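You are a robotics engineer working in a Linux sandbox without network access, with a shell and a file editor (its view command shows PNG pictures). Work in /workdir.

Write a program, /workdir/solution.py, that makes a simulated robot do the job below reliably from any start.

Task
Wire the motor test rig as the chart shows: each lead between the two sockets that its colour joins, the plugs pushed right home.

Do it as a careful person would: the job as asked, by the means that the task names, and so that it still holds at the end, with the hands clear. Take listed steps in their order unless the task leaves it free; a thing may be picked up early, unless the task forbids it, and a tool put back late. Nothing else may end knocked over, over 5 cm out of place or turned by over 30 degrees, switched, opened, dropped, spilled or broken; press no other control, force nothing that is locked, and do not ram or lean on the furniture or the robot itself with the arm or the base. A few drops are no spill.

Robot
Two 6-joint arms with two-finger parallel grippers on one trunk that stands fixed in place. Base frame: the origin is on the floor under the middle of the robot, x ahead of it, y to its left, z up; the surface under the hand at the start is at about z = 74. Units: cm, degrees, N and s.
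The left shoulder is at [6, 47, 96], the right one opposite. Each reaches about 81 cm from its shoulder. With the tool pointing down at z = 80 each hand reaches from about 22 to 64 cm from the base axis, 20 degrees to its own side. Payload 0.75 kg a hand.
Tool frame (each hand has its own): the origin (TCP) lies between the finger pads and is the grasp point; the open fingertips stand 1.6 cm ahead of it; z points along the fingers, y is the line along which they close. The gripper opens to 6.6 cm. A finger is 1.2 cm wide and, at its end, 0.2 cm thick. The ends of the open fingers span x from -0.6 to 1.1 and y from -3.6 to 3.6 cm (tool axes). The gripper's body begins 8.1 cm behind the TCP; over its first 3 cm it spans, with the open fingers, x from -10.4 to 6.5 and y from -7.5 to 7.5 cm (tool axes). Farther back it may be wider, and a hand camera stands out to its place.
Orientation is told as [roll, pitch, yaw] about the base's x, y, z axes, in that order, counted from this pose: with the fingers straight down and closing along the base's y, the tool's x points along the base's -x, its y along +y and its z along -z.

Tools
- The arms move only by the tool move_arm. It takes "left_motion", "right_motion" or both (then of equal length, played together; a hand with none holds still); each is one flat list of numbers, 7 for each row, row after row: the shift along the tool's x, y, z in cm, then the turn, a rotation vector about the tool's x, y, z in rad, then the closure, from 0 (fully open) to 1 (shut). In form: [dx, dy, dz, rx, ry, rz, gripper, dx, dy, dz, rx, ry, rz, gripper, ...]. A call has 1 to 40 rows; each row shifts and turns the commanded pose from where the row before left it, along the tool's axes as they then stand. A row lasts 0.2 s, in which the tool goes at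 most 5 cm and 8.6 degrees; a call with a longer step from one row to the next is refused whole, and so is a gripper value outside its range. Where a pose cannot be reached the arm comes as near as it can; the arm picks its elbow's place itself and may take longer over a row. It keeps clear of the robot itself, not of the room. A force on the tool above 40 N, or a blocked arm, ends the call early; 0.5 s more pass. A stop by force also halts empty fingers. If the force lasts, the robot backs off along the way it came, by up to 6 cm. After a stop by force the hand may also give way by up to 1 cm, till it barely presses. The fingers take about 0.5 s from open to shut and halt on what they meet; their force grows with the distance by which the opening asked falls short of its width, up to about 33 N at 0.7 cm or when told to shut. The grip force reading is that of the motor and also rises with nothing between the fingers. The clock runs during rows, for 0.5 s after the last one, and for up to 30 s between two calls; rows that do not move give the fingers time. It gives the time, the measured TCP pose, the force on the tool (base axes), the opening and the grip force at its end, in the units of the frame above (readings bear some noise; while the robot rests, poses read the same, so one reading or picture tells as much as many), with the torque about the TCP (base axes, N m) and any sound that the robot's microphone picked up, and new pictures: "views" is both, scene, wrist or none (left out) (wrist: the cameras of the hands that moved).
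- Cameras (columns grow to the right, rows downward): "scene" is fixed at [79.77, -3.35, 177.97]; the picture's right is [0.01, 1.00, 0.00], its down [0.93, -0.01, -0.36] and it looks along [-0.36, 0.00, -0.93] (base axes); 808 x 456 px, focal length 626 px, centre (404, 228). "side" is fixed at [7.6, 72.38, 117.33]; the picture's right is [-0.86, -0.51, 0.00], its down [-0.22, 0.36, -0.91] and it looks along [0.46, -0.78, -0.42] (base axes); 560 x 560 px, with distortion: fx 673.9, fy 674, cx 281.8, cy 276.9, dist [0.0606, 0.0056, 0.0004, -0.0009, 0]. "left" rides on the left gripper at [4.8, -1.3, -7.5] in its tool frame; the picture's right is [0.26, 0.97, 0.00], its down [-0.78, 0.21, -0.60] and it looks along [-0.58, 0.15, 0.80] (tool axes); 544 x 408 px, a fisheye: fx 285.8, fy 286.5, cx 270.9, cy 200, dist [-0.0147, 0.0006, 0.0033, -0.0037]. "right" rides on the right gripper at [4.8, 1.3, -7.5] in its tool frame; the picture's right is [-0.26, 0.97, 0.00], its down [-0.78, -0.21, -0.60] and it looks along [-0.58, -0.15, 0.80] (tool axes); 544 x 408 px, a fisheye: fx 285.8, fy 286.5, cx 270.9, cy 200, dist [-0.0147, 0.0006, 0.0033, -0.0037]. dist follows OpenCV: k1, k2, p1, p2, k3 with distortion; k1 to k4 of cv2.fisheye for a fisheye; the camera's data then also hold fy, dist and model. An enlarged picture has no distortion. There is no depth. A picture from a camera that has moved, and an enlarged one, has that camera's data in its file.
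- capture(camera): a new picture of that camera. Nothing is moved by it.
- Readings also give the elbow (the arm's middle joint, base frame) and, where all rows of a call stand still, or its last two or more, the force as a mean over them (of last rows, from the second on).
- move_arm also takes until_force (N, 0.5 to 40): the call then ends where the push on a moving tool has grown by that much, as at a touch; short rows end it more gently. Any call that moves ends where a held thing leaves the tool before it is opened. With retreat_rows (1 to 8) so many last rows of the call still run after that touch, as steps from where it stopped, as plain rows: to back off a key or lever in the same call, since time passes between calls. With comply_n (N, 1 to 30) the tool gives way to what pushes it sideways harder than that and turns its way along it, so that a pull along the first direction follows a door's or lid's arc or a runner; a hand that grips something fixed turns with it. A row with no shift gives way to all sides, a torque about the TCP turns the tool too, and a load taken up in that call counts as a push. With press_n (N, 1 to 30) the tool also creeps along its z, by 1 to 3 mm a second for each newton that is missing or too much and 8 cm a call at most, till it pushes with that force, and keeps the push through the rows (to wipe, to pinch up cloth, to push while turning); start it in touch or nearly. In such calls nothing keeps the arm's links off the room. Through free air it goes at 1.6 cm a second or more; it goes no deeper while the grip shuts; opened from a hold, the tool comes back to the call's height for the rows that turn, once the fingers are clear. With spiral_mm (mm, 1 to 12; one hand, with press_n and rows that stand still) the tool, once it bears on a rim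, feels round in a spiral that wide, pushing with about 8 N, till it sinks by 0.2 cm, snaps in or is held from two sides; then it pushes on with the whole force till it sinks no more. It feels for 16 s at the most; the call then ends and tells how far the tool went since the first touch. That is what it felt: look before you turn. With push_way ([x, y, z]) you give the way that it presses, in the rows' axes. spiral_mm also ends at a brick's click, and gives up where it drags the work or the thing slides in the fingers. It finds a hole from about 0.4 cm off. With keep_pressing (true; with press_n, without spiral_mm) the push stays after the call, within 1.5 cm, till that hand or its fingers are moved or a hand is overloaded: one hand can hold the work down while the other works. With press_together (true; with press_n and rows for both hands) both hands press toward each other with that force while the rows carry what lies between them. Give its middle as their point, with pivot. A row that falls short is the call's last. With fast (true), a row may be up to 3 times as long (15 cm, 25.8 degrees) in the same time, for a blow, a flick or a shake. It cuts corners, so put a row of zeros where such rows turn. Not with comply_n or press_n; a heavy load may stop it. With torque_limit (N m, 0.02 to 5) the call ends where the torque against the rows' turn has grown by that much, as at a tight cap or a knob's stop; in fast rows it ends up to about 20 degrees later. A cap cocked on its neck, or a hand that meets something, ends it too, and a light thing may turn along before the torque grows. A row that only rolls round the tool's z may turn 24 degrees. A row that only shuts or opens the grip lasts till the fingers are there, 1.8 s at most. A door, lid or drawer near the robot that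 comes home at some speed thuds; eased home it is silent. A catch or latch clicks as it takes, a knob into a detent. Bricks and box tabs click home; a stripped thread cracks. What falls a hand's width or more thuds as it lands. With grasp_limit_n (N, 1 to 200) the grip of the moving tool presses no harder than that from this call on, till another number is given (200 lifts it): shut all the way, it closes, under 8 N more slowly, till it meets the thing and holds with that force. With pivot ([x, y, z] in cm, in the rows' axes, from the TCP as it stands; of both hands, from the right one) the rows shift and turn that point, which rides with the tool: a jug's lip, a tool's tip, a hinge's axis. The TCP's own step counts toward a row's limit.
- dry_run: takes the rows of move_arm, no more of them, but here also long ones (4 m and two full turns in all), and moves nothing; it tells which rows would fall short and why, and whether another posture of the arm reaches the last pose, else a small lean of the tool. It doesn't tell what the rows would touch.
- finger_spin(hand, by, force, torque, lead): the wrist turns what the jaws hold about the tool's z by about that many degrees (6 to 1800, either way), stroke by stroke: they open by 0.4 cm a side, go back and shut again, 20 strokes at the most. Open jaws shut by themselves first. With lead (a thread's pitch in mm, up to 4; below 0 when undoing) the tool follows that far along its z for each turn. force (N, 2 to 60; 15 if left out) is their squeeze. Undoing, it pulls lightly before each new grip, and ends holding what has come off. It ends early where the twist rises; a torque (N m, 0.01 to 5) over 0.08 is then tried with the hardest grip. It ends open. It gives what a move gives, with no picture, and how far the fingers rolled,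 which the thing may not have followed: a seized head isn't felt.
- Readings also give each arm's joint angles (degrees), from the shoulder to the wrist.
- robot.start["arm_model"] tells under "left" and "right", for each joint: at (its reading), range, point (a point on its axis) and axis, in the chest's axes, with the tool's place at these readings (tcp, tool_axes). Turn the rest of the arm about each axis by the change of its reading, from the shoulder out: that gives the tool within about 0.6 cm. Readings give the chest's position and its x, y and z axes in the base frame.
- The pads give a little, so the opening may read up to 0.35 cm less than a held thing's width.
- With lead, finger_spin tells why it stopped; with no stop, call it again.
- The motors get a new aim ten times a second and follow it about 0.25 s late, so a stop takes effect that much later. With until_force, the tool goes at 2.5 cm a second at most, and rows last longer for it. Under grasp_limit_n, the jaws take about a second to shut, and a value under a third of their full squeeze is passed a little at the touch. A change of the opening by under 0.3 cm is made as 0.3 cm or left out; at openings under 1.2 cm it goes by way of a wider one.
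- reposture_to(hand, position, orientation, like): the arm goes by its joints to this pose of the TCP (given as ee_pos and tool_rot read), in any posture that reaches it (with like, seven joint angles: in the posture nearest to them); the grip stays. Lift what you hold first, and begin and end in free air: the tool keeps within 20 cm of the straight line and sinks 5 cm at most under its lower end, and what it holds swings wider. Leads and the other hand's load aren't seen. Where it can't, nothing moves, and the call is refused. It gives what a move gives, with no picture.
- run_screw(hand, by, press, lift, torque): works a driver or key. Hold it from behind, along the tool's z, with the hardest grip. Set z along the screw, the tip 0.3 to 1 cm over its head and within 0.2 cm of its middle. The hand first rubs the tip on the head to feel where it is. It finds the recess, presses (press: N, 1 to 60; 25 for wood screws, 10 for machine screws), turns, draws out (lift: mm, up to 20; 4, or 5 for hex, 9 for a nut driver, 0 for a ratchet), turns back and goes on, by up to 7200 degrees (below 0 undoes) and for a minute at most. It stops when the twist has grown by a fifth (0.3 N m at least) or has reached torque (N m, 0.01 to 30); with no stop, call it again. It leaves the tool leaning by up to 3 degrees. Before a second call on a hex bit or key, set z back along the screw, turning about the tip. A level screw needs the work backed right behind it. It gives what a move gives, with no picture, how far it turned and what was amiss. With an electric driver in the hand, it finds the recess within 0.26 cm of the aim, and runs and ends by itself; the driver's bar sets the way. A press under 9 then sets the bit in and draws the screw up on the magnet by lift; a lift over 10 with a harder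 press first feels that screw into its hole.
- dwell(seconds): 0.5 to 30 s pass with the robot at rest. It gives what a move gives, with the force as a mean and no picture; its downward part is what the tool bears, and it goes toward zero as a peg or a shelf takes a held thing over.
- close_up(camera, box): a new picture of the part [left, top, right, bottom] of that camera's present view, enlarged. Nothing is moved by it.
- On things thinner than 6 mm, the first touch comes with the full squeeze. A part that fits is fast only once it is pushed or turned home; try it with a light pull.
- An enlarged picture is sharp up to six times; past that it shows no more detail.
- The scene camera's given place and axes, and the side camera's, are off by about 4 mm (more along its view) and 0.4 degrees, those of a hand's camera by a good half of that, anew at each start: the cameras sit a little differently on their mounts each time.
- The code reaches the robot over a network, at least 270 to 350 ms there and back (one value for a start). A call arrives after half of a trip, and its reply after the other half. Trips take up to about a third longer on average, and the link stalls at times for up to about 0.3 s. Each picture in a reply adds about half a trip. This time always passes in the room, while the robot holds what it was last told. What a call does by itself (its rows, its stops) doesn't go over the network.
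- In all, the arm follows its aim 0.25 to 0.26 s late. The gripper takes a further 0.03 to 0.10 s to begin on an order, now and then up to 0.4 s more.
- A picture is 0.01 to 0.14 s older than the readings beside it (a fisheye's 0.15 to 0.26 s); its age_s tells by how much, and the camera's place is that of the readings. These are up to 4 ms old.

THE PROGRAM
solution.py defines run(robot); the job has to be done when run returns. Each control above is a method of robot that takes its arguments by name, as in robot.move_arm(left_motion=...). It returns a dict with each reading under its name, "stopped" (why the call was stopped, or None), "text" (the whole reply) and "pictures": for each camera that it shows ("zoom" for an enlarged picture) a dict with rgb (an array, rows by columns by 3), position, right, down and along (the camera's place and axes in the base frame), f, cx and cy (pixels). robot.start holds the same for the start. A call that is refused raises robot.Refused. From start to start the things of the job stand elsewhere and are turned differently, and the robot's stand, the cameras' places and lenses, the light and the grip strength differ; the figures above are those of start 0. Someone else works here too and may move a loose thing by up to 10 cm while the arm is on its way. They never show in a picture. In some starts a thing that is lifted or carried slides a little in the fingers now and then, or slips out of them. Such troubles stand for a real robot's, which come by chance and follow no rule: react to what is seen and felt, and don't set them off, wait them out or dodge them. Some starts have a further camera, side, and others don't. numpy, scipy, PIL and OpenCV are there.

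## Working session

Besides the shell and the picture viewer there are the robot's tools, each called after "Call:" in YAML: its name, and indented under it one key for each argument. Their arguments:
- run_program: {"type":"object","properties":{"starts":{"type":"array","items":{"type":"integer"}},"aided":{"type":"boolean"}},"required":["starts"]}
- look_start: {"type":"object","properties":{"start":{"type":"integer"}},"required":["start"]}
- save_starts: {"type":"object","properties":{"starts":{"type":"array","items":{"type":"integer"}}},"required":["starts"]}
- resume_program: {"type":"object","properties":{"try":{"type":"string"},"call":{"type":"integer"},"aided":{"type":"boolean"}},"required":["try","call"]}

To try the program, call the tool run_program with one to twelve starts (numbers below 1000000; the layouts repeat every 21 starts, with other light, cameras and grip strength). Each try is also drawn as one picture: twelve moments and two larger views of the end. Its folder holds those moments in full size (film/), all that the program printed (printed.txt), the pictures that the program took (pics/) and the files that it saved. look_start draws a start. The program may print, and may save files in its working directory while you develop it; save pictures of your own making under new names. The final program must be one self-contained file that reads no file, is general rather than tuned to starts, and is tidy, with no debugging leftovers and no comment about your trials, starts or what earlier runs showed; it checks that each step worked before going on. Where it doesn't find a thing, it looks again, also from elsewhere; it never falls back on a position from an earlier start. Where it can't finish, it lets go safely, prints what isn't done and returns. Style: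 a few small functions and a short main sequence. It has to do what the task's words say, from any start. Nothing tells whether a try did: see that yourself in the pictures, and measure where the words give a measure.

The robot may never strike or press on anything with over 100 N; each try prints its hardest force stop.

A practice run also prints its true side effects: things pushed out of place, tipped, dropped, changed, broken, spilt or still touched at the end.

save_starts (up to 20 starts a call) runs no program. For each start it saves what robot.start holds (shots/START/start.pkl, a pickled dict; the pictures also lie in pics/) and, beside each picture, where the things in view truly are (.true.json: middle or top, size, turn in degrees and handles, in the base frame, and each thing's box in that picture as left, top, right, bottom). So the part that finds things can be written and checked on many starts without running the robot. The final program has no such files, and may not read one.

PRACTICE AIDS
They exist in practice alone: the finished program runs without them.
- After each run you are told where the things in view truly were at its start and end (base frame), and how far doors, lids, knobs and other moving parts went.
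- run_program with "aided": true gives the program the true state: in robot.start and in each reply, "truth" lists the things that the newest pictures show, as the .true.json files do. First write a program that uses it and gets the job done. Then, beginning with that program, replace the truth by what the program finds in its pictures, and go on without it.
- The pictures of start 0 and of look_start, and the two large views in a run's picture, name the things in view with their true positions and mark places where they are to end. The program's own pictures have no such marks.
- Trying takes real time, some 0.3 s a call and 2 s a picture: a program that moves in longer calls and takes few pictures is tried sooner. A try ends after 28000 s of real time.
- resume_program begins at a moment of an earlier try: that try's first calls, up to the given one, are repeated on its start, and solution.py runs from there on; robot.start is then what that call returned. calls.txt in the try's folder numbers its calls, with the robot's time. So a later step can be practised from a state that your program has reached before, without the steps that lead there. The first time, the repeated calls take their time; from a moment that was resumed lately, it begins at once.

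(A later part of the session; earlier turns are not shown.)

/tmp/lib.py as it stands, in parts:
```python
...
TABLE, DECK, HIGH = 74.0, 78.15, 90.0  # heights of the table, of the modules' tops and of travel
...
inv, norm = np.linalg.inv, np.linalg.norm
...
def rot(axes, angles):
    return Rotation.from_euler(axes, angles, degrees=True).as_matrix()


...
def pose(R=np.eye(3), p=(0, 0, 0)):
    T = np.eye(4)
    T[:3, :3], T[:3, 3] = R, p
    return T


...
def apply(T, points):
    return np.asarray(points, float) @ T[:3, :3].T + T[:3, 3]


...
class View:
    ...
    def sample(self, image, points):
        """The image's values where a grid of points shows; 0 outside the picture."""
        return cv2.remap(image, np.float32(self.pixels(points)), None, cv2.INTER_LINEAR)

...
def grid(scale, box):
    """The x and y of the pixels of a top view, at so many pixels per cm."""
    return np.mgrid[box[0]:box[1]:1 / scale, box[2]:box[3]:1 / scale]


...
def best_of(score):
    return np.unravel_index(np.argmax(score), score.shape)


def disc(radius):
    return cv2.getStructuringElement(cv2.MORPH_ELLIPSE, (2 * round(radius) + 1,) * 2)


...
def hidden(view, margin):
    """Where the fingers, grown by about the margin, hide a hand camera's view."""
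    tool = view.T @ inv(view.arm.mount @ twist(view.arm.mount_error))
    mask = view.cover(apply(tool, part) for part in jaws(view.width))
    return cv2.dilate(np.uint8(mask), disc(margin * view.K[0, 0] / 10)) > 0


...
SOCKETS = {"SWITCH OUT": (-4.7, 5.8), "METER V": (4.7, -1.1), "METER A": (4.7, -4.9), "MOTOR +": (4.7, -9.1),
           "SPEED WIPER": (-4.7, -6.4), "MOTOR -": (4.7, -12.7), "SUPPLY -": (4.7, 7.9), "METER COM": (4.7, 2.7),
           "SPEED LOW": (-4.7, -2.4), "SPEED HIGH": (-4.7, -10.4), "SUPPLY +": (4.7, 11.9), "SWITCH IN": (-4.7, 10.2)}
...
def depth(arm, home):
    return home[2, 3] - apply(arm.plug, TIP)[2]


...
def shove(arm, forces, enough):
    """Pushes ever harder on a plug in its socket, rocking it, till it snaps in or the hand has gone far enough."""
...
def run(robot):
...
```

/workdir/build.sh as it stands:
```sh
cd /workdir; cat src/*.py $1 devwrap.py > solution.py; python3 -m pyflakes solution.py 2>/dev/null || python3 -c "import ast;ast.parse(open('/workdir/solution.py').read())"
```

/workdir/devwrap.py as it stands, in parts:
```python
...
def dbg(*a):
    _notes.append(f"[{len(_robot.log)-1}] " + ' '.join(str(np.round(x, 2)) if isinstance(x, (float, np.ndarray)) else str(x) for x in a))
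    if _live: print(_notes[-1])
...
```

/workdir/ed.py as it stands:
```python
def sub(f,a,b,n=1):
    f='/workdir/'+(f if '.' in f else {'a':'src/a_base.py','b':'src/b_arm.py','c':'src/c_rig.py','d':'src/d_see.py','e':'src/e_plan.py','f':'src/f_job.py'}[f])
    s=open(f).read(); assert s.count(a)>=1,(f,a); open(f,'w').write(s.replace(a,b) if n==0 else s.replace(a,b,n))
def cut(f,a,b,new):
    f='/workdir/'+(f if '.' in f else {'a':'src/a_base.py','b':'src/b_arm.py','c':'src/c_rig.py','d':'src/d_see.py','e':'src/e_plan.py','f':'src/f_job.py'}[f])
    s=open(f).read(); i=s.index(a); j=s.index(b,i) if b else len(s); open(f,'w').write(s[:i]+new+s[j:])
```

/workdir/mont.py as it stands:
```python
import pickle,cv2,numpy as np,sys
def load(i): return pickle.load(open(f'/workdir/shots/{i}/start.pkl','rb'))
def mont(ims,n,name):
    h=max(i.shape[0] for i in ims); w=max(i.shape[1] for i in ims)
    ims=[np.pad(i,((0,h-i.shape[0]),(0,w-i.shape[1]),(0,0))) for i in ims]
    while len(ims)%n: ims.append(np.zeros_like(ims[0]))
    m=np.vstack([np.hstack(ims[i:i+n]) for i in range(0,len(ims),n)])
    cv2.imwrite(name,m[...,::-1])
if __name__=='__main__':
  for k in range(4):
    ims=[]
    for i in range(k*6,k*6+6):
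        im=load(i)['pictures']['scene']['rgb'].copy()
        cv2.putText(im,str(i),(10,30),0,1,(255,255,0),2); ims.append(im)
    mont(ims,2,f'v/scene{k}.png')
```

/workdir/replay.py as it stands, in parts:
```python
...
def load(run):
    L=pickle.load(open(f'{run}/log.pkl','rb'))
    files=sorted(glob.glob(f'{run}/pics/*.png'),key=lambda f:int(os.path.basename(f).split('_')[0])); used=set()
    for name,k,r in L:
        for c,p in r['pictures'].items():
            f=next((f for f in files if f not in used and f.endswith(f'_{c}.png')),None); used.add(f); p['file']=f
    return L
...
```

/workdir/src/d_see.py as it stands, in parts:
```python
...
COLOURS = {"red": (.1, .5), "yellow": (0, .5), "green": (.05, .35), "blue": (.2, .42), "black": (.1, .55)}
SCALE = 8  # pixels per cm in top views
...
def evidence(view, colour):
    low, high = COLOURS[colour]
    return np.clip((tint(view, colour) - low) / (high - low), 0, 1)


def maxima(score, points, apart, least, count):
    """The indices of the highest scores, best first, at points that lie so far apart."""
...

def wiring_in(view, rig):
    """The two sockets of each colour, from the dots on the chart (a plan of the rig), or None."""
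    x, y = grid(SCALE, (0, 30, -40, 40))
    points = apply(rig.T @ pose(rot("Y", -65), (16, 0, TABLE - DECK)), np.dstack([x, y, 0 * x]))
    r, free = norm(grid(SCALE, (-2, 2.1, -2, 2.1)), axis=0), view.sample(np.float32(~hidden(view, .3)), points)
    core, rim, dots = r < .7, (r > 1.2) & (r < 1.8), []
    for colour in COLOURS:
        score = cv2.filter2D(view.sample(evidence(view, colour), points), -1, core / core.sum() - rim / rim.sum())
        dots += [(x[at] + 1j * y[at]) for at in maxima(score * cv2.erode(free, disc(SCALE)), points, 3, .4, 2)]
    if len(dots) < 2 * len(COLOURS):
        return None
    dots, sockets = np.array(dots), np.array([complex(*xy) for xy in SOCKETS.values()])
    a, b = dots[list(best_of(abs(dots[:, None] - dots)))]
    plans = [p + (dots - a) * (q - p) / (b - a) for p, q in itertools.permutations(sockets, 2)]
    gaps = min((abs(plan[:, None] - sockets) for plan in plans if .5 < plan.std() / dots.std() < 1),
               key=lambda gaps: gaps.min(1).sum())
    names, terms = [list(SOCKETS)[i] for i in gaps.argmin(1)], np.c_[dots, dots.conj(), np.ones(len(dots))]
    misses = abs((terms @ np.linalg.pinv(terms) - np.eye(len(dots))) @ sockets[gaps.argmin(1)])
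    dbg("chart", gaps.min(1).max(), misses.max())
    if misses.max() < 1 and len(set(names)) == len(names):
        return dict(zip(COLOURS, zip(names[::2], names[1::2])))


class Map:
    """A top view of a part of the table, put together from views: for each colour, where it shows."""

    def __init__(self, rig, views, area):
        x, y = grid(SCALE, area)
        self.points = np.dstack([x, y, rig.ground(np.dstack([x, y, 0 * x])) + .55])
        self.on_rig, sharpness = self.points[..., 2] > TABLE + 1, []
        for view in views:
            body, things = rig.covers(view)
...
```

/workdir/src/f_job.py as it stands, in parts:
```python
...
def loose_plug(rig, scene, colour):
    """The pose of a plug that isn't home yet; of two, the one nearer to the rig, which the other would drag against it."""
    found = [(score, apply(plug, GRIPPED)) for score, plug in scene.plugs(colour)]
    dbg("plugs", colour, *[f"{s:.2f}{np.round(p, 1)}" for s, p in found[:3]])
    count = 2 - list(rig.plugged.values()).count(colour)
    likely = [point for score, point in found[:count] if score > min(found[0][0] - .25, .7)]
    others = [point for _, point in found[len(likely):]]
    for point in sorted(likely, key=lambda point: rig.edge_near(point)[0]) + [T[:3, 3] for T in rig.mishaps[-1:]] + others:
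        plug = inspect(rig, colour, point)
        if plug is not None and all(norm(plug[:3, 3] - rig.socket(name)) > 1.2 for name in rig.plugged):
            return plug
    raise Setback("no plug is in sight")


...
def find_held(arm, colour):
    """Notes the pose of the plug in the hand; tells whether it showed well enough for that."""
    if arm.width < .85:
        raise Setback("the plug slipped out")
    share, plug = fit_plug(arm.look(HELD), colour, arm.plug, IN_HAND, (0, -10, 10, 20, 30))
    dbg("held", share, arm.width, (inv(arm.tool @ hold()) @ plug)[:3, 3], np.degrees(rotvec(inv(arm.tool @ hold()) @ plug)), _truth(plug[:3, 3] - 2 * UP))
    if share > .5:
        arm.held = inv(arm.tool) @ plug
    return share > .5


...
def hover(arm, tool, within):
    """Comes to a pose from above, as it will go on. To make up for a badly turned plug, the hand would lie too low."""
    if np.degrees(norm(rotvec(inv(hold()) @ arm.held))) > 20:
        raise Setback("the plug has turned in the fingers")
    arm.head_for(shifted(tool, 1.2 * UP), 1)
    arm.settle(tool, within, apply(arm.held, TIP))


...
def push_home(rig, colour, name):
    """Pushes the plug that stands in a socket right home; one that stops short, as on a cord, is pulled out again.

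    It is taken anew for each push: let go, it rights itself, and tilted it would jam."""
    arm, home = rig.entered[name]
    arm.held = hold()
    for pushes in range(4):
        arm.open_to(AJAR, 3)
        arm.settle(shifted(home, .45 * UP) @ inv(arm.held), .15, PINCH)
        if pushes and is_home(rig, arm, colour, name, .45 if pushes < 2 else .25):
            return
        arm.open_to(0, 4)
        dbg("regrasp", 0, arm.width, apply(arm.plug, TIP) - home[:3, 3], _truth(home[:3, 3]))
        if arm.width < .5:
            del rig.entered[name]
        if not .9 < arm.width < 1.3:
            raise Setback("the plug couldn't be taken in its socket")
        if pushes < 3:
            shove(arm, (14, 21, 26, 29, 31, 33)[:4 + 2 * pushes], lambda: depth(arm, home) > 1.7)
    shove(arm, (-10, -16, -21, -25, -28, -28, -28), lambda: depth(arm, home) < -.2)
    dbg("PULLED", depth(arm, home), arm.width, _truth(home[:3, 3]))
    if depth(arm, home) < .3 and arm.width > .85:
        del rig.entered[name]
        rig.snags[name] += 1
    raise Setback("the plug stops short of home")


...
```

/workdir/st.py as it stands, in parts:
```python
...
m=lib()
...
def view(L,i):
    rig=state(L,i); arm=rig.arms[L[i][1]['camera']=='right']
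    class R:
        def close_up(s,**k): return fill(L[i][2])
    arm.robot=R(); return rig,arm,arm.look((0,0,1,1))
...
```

View /workdir/v/m.png

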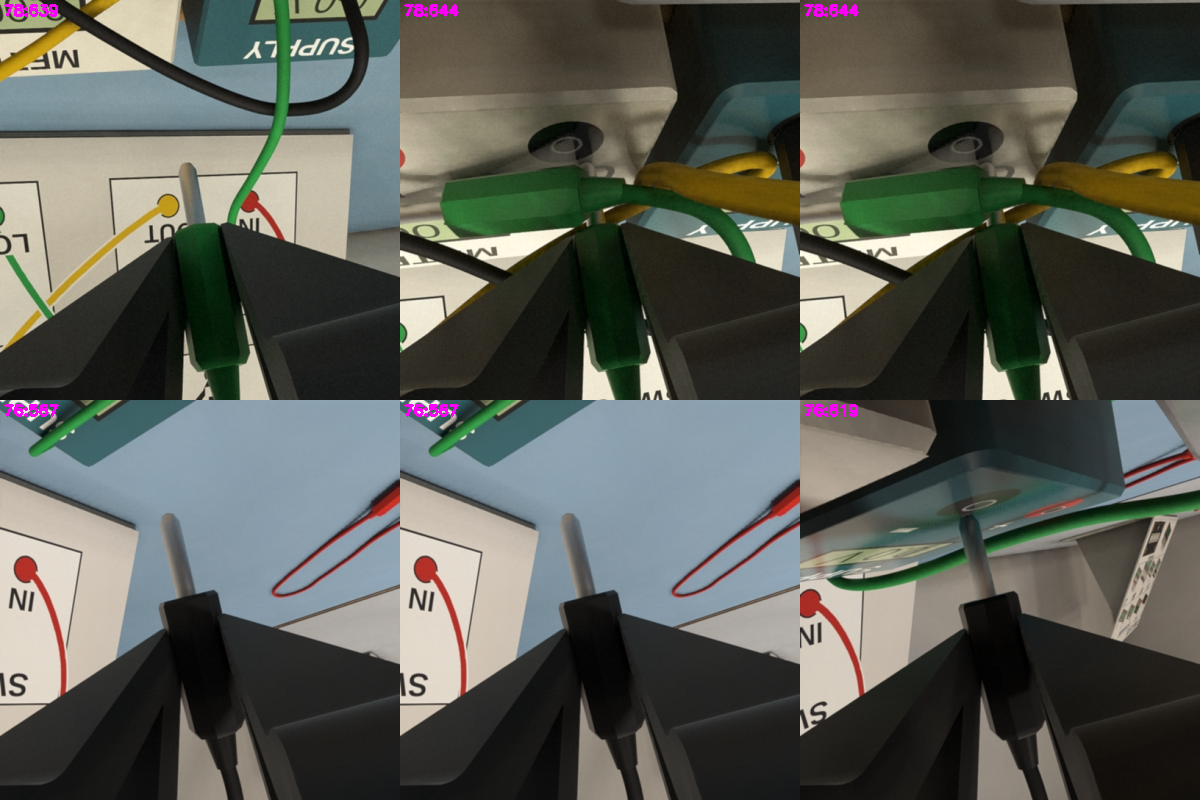

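```bash
cd /workdir && cat ed.py && cat > e11.py <<'EOF'
from ed import *
sub('f','IN_HAND, (0, -10, 10, 20, 30))','IN_HAND, (0, 15, 30))')
sub('f','arm.held))) > 20:','arm.held))) > 15:')
sub('f','min(found[0][0] - .25, .7)','min(found[0][0] - .25, .6)')
sub('f','''lambda: depth(arm, home) > 1.7)
''','''lambda: depth(arm, home) > 1.7)
            if arm.snaps:  # it snaps in a little short of home
                shove(arm, (14, 24), lambda: False)
''')
cut('d','def wiring_in(view, rig):','class Map:','''def sockets_of(dots):
    """The names of the sockets of which these dots (as complex numbers) are a plan, or None."""
    sockets = np.array([complex(*xy) for xy in SOCKETS.values()])
    a, b = dots[list(best_of(abs(dots[:, None] - dots)))]
    plans = [p + (dots - a) * (q - p) / (b - a) for p, q in itertools.permutations(sockets, 2)]
    gaps = [abs(plan[:, None] - sockets) for plan in plans if .5 < plan.std() / dots.std() < 1]
    if not gaps:
        return None
    nearest, terms = min(gaps, key=lambda gap: gap.min(1).sum()).argmin(1), np.c_[dots, dots.conj(), np.ones(len(dots))]
    misses = abs(terms @ np.linalg.pinv(terms) @ sockets[nearest] - sockets[nearest])
    dbg("chart", misses.max())
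    return [list(SOCKETS)[i] for i in nearest] if misses.max() < 1 and len(set(nearest)) == len(dots) else None


def wiring_in(view, rig):
    """The two sockets of each colour, from the dots on the chart (a plan of the rig), or None."""
    x, y = grid(SCALE, (0, 30, -40, 40))
    points = apply(rig.T @ pose(rot("Y", -65), (16, 0, TABLE - DECK)), np.dstack([x, y, 0 * x]))
    r, free = norm(grid(SCALE, (-2, 2.1, -2, 2.1)), axis=0), view.sample(np.float32(~hidden(view, .3)), points)
    core, rim, pairs = r < .7, (r > 1.2) & (r < 1.8), []
    for colour in COLOURS:
        score = cv2.filter2D(view.sample(evidence(view, colour), points), -1, core / core.sum() - rim / rim.sum())
        dots = [x[at] + 1j * y[at] for at in maxima(score * cv2.erode(free, disc(SCALE)), points, 3, .4, 3)]
        pairs.append(itertools.combinations(dots, 2))
    for dots in itertools.product(*pairs):
        names = sockets_of(np.ravel(dots))
        if names:
            return dict(zip(COLOURS, zip(names[::2], names[1::2])))
    return None


''')
EOF
python3 e11.py && grep -n "class Map" src/d_see.py && cat > t_chart.py <<'EOF'
from st import *
import glob
from multiprocessing import Pool
cv2.setNumThreads(0)
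W={'red':{'SUPPLY +','SWITCH IN'},'yellow':{'SWITCH OUT','METER A'},'green':{'METER COM','SPEED LOW'},'blue':{'SPEED WIPER','MOTOR +'},'black':{'MOTOR -','SUPPLY -'}}
def job(run):
    out=[]; notes=[]; m.dbg=lambda *a:notes.append(round(float(a[1]),2))
    try: L=load(run)
    except Exception: return []
    for i,(n,k,r) in enumerate(L):
        if n=='close_up' and k['box']==[100,0,444,240]:
            rig,arm,v=view(L,i); notes.clear(); w=m.wiring_in(v,rig); out.append((run[5:],i,w and {c:set(s) for c,s in w.items()}==W,list(notes)))
    return out
with Pool(2) as p: R=sum(p.map(job,sorted(glob.glob('runs/02[789]*')+glob.glob('runs/03*')),1),[])
print(len(R),sum(r[2] is True for r in R),'worst accepted',max(r[3][-1] for r in R if r[2]))
for r in R:
    if r[2] is not True or len(r[3])>1: print(r)
EOF
timeout 500 python3 t_chart.py
```

```text
def sub(f,a,b,n=1):
    f='/workdir/'+(f if '.' in f else {'a':'src/a_base.py','b':'src/b_arm.py','c':'src/c_rig.py','d':'src/d_see.py','e':'src/e_plan.py','f':'src/f_job.py'}[f])
    s=open(f).read(); assert s.count(a)>=1,(f,a); open(f,'w').write(s.replace(a,b) if n==0 else s.replace(a,b,n))
def cut(f,a,b,new):
    f='/workdir/'+(f if '.' in f else {'a':'src/a_base.py','b':'src/b_arm.py','c':'src/c_rig.py','d':'src/d_see.py','e':'src/e_plan.py','f':'src/f_job.py'}[f])
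    s=open(f).read(); i=s.index(a); j=s.index(b,i) if b else len(s); open(f,'w').write(s[:i]+new+s[j:])
94:class Map:
78 69 worst accepted 0.51
('029_start12', 30, None, [])
('029_start15', 30, None, [])
('029_start8', 30, None, [])
('035_start48', 31, None, [])
('035_start48', 34, None, [2.25, 4.27, 3.11])
('035_start48', 37, None, [])
('035_start48', 40, None, [])
('035_start48', 43, None, [])
('035_start48', 46, None, [2.29, 4.17, 3.17])
('036_start78', 31, True, [2.62, 0.28])
```

```bash
cd /workdir && cat > t_c2.py <<'EOF'
from st import *
ims=[]
for spec in sys.argv[1:]:
    run,i=spec.split(':'); i=int(i); L=load('runs/'+run)
    rig,arm,v=view(L,i)
    x, y = m.grid(m.SCALE, (0, 30, -40, 40))
    points = m.apply(rig.T @ m.pose(m.rot("Y", -65), (16, 0, m.TABLE - m.DECK)), np.dstack([x, y, 0 * x]))
    r, free = m.norm(m.grid(m.SCALE, (-2, 2.1, -2, 2.1)), axis=0), v.sample(np.float32(~m.hidden(v, .3)), points)
    core, rim, dots = r < .7, (r > 1.2) & (r < 1.8), []
    im=v.sample(v.rgb,points).copy(); print(spec,arm.table_colour)
    for colour in m.COLOURS:
        score = cv2.filter2D(v.sample(m.evidence(v, colour), points), -1, core / core.sum() - rim / rim.sum())
        ats=m.maxima(score * cv2.erode(free, m.disc(m.SCALE)), points, 3, .15, 3)
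        print('  ',colour,*[f"({x[at]:.0f},{y[at]:.0f}){score[at]:.2f}" for at in ats])
    ims.append(np.ascontiguousarray(im[::-1,::-1]))
cv2.imwrite('v/m.png',np.vstack([np.hstack(ims[k:k+2]) for k in range(0,len(ims),2)])[...,::-1])
EOF
python3 t_c2.py 029_start12:30 029_start15:30 029_start8:30 035_start48:31 035_start48:34 035_start48:49
```

```text
029_start12:30 [150. 173. 189.]
   red (6,4)0.78 (17,7)0.70 (8,6)0.19
   yellow (6,-2)0.82 (18,-13)0.71 (11,-8)0.27
   green (6,-11)0.72 (17,-4)0.63 (12,-9)0.21
   blue (7,-16)0.66 (18,-18)0.48
   black (17,2)0.51 (18,-22)0.37 (13,-37)0.31
029_start15:30 [141. 164. 166.]
   red (8,12)0.67 (18,13)0.58 (10,14)0.16
   yellow (8,6)0.77 (18,-6)0.76 (12,-0)0.27
   green (7,-3)0.76 (18,3)0.63 (12,-1)0.21
   blue (7,-8)0.74 (18,-12)0.60 (10,-11)0.16
   black (18,-16)0.43 (18,8)0.39 (0,-23)0.38
029_start8:30 [123. 148. 164.]
   red (9,6)0.64 (19,8)0.56 (11,8)0.15
   yellow (9,1)0.75 (19,-10)0.69 (12,-5)0.30
   green (8,-8)0.67 (19,-2)0.58 (2,20)0.23
   blue (8,-12)0.58 (19,-15)0.42
   black (19,4)0.40 (13,14)0.39 (19,-19)0.34
035_start48:31 [148. 170. 178.]
   red (8,20)0.70 (18,22)0.64 (11,22)0.22
   yellow (8,15)0.76 (19,4)0.71 (12,9)0.26
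   green (8,6)0.71 (19,12)0.63 (14,8)0.24
   blue (9,1)0.60 (19,-1)0.47
   black (19,18)0.47 (19,-5)0.39 (13,-39)0.26
035_start48:34 [173. 200. 201.]
   red (8,16)0.62 (19,18)0.51
   yellow (8,11)0.71 (19,-1)0.67 (0,33)0.52
   green (9,2)0.66 (19,8)0.56 (2,22)0.24
   blue (9,-2)0.57 (19,-5)0.42
   black (13,-14)0.58 (19,-9)0.49 (19,13)0.38
035_start48:49 [148. 170. 178.]
   red (8,20)0.72 (19,22)0.65 (11,22)0.22
   yellow (8,15)0.75 (19,4)0.72 (12,9)0.29
   green (9,6)0.72 (19,12)0.65 (14,8)0.24
   blue (9,1)0.61 (19,-1)0.47
   black (19,17)0.52 (19,-5)0.44 (13,-39)0.31
```

View /workdir/v/m.png

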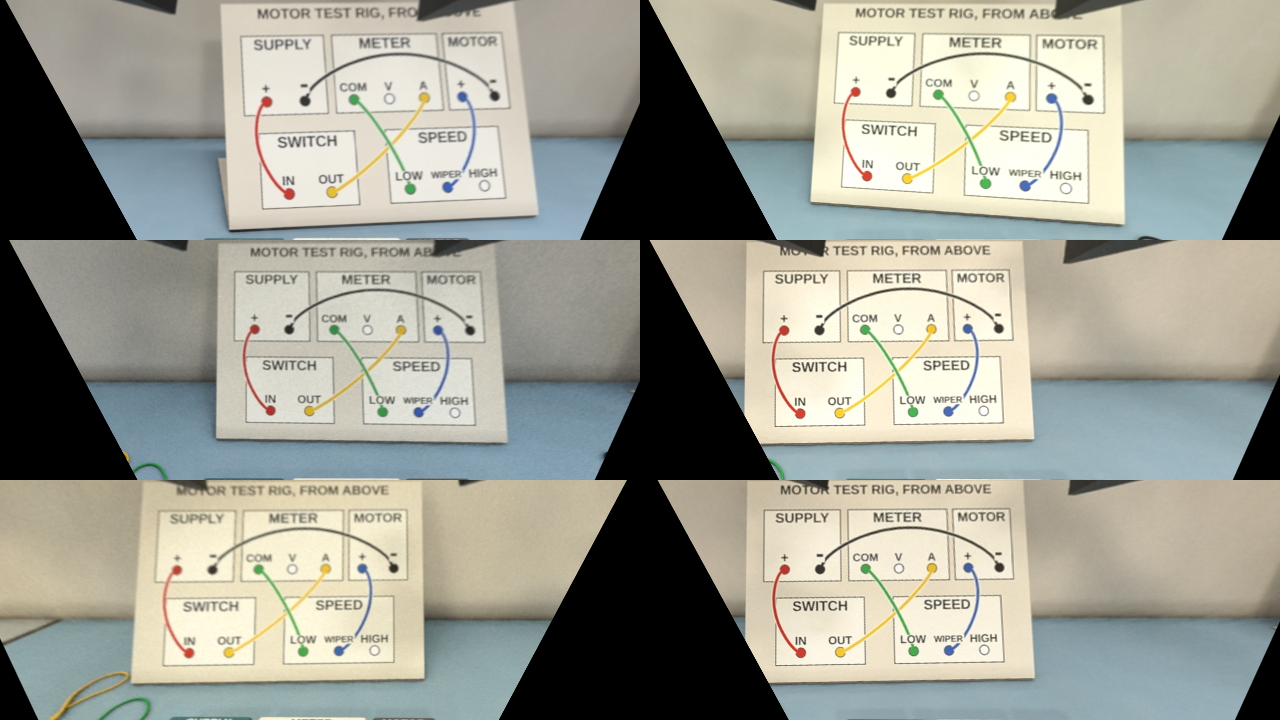

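```bash
cd /workdir && cat > t_c3.py <<'EOF'
from st import *
import glob
from multiprocessing import Pool
cv2.setNumThreads(0)
P=[(.7,1.2,1.8),(.5,1.0,1.6),(.4,.9,1.4),(.4,1.2,1.8)]
def job(run):
    out=[]
    try: L=load(run)
    except Exception: return []
    for i,(n,k,r) in enumerate(L):
        if n=='close_up' and k['box']==[100,0,444,240]:
            rig,arm,v=view(L,i)
            x, y = m.grid(m.SCALE, (0, 30, -40, 40))
            points = m.apply(rig.T @ m.pose(m.rot("Y", -65), (16, 0, m.TABLE - m.DECK)), np.dstack([x, y, 0 * x]))
            r, free = m.norm(m.grid(m.SCALE, (-2, 2.1, -2, 2.1)), axis=0), v.sample(np.float32(~m.hidden(v, .3)), points)
            E={c:v.sample(m.evidence(v,c),points) for c in m.COLOURS}; row=[]
            for a,b,c in P:
                core,rim=r<a,(r>b)&(r<c); C=[]
                for col in m.COLOURS:
                    s=cv2.filter2D(E[col],-1,core/core.sum()-rim/rim.sum())
                    C.append([(x[at]+1j*y[at],s[at]) for at in m.maxima(s*cv2.erode(free,m.disc(m.SCALE)),points,3,.1,6)])
                row.append(C)
            out.append((run[5:],i,row))
    return out
with Pool(2) as p: R=sum(p.map(job,sorted(glob.glob('runs/02[789]*')+glob.glob('runs/03*')),1),[])
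import itertools
for k,par in enumerate(P):
    mins=[];ranks=[];fail=0;false=[]
    for run,i,row in R:
        C=row[k]; combos=sorted(itertools.product(*[list(itertools.combinations(range(min(len(c),n)),2)) for c,n in zip(C,(3,3,3,3,6))]),key=lambda t:sum(map(sum,t)))
        for t in combos[:200]:
            if m.sockets_of(np.array([C[a][j][0] for a in range(5) for j in t[a]])):
                mins.append([C[a][t[a][1]][1] for a in range(5)]); ranks.append([t[a][1] for a in range(5)]); false.append([max([s for j,(_,s) in enumerate(C[a]) if j not in t[a]],default=0) for a in range(5)]); break
        else: fail+=1; print('fail',run,i)
    print(par,'fail',fail,'min',np.min(mins,0),'worst rank',np.max(ranks,0),'n rank>1',(np.array(ranks)>1).sum(0),'false med',np.median(false,0),'max',np.max(false,0))
EOF
timeout 550 python3 t_c3.py
```

```text
(0.7, 1.2, 1.8) fail 0 min [0.25 0.64 0.54 0.4  0.33] worst rank [1 1 1 1 3] n rank>1 [0 0 0 0 6] false med [0.24 0.35 0.27 0.16 0.38] max [0.29 0.66 0.66 0.55 0.65]
(0.5, 1.0, 1.6) fail 0 min [0.19 0.91 0.85 0.75 0.67] worst rank [2 1 1 1 2] n rank>1 [1 0 0 0 1] false med [0.37 0.53 0.42 0.24 0.43] max [0.45 0.84 0.83 0.65 0.78]
(0.4, 0.9, 1.4) fail 0 min [0.14 0.92 0.89 0.82 0.75] worst rank [2 1 1 1 1] n rank>1 [1 0 0 0 0] false med [0.4  0.55 0.44 0.25 0.43] max [0.48 0.79 0.82 0.66 0.77]
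(0.4, 1.2, 1.8) fail 0 min [0.21 0.94 0.89 0.82 0.75] worst rank [2 1 1 1 2] n rank>1 [1 0 0 0 1] false med [0.42 0.57 0.47 0.26 0.49] max [0.5  0.86 0.88 0.7  0.81]
```

```bash
cd /workdir && python3 - <<'EOF'
from ed import *
sub('d','core, rim, pairs = r < .7, (r > 1.2) & (r < 1.8), []','core, rim, pairs = r < .4, (r > .9) & (r < 1.4), []')
sub('d','points, 3, .4, 3)]','points, 3, .5, 3)]')
EOF
timeout 500 python3 t_chart.py; sh build.sh; python3 t_fake.py | tail -2; rm -rf old/src_037; cp -r src old/src_037
```

```text
78 77 worst accepted 0.5
('035_start48', 37, None, [])
SETBACK the plug stops short of home
dict_keys([]) 2
```

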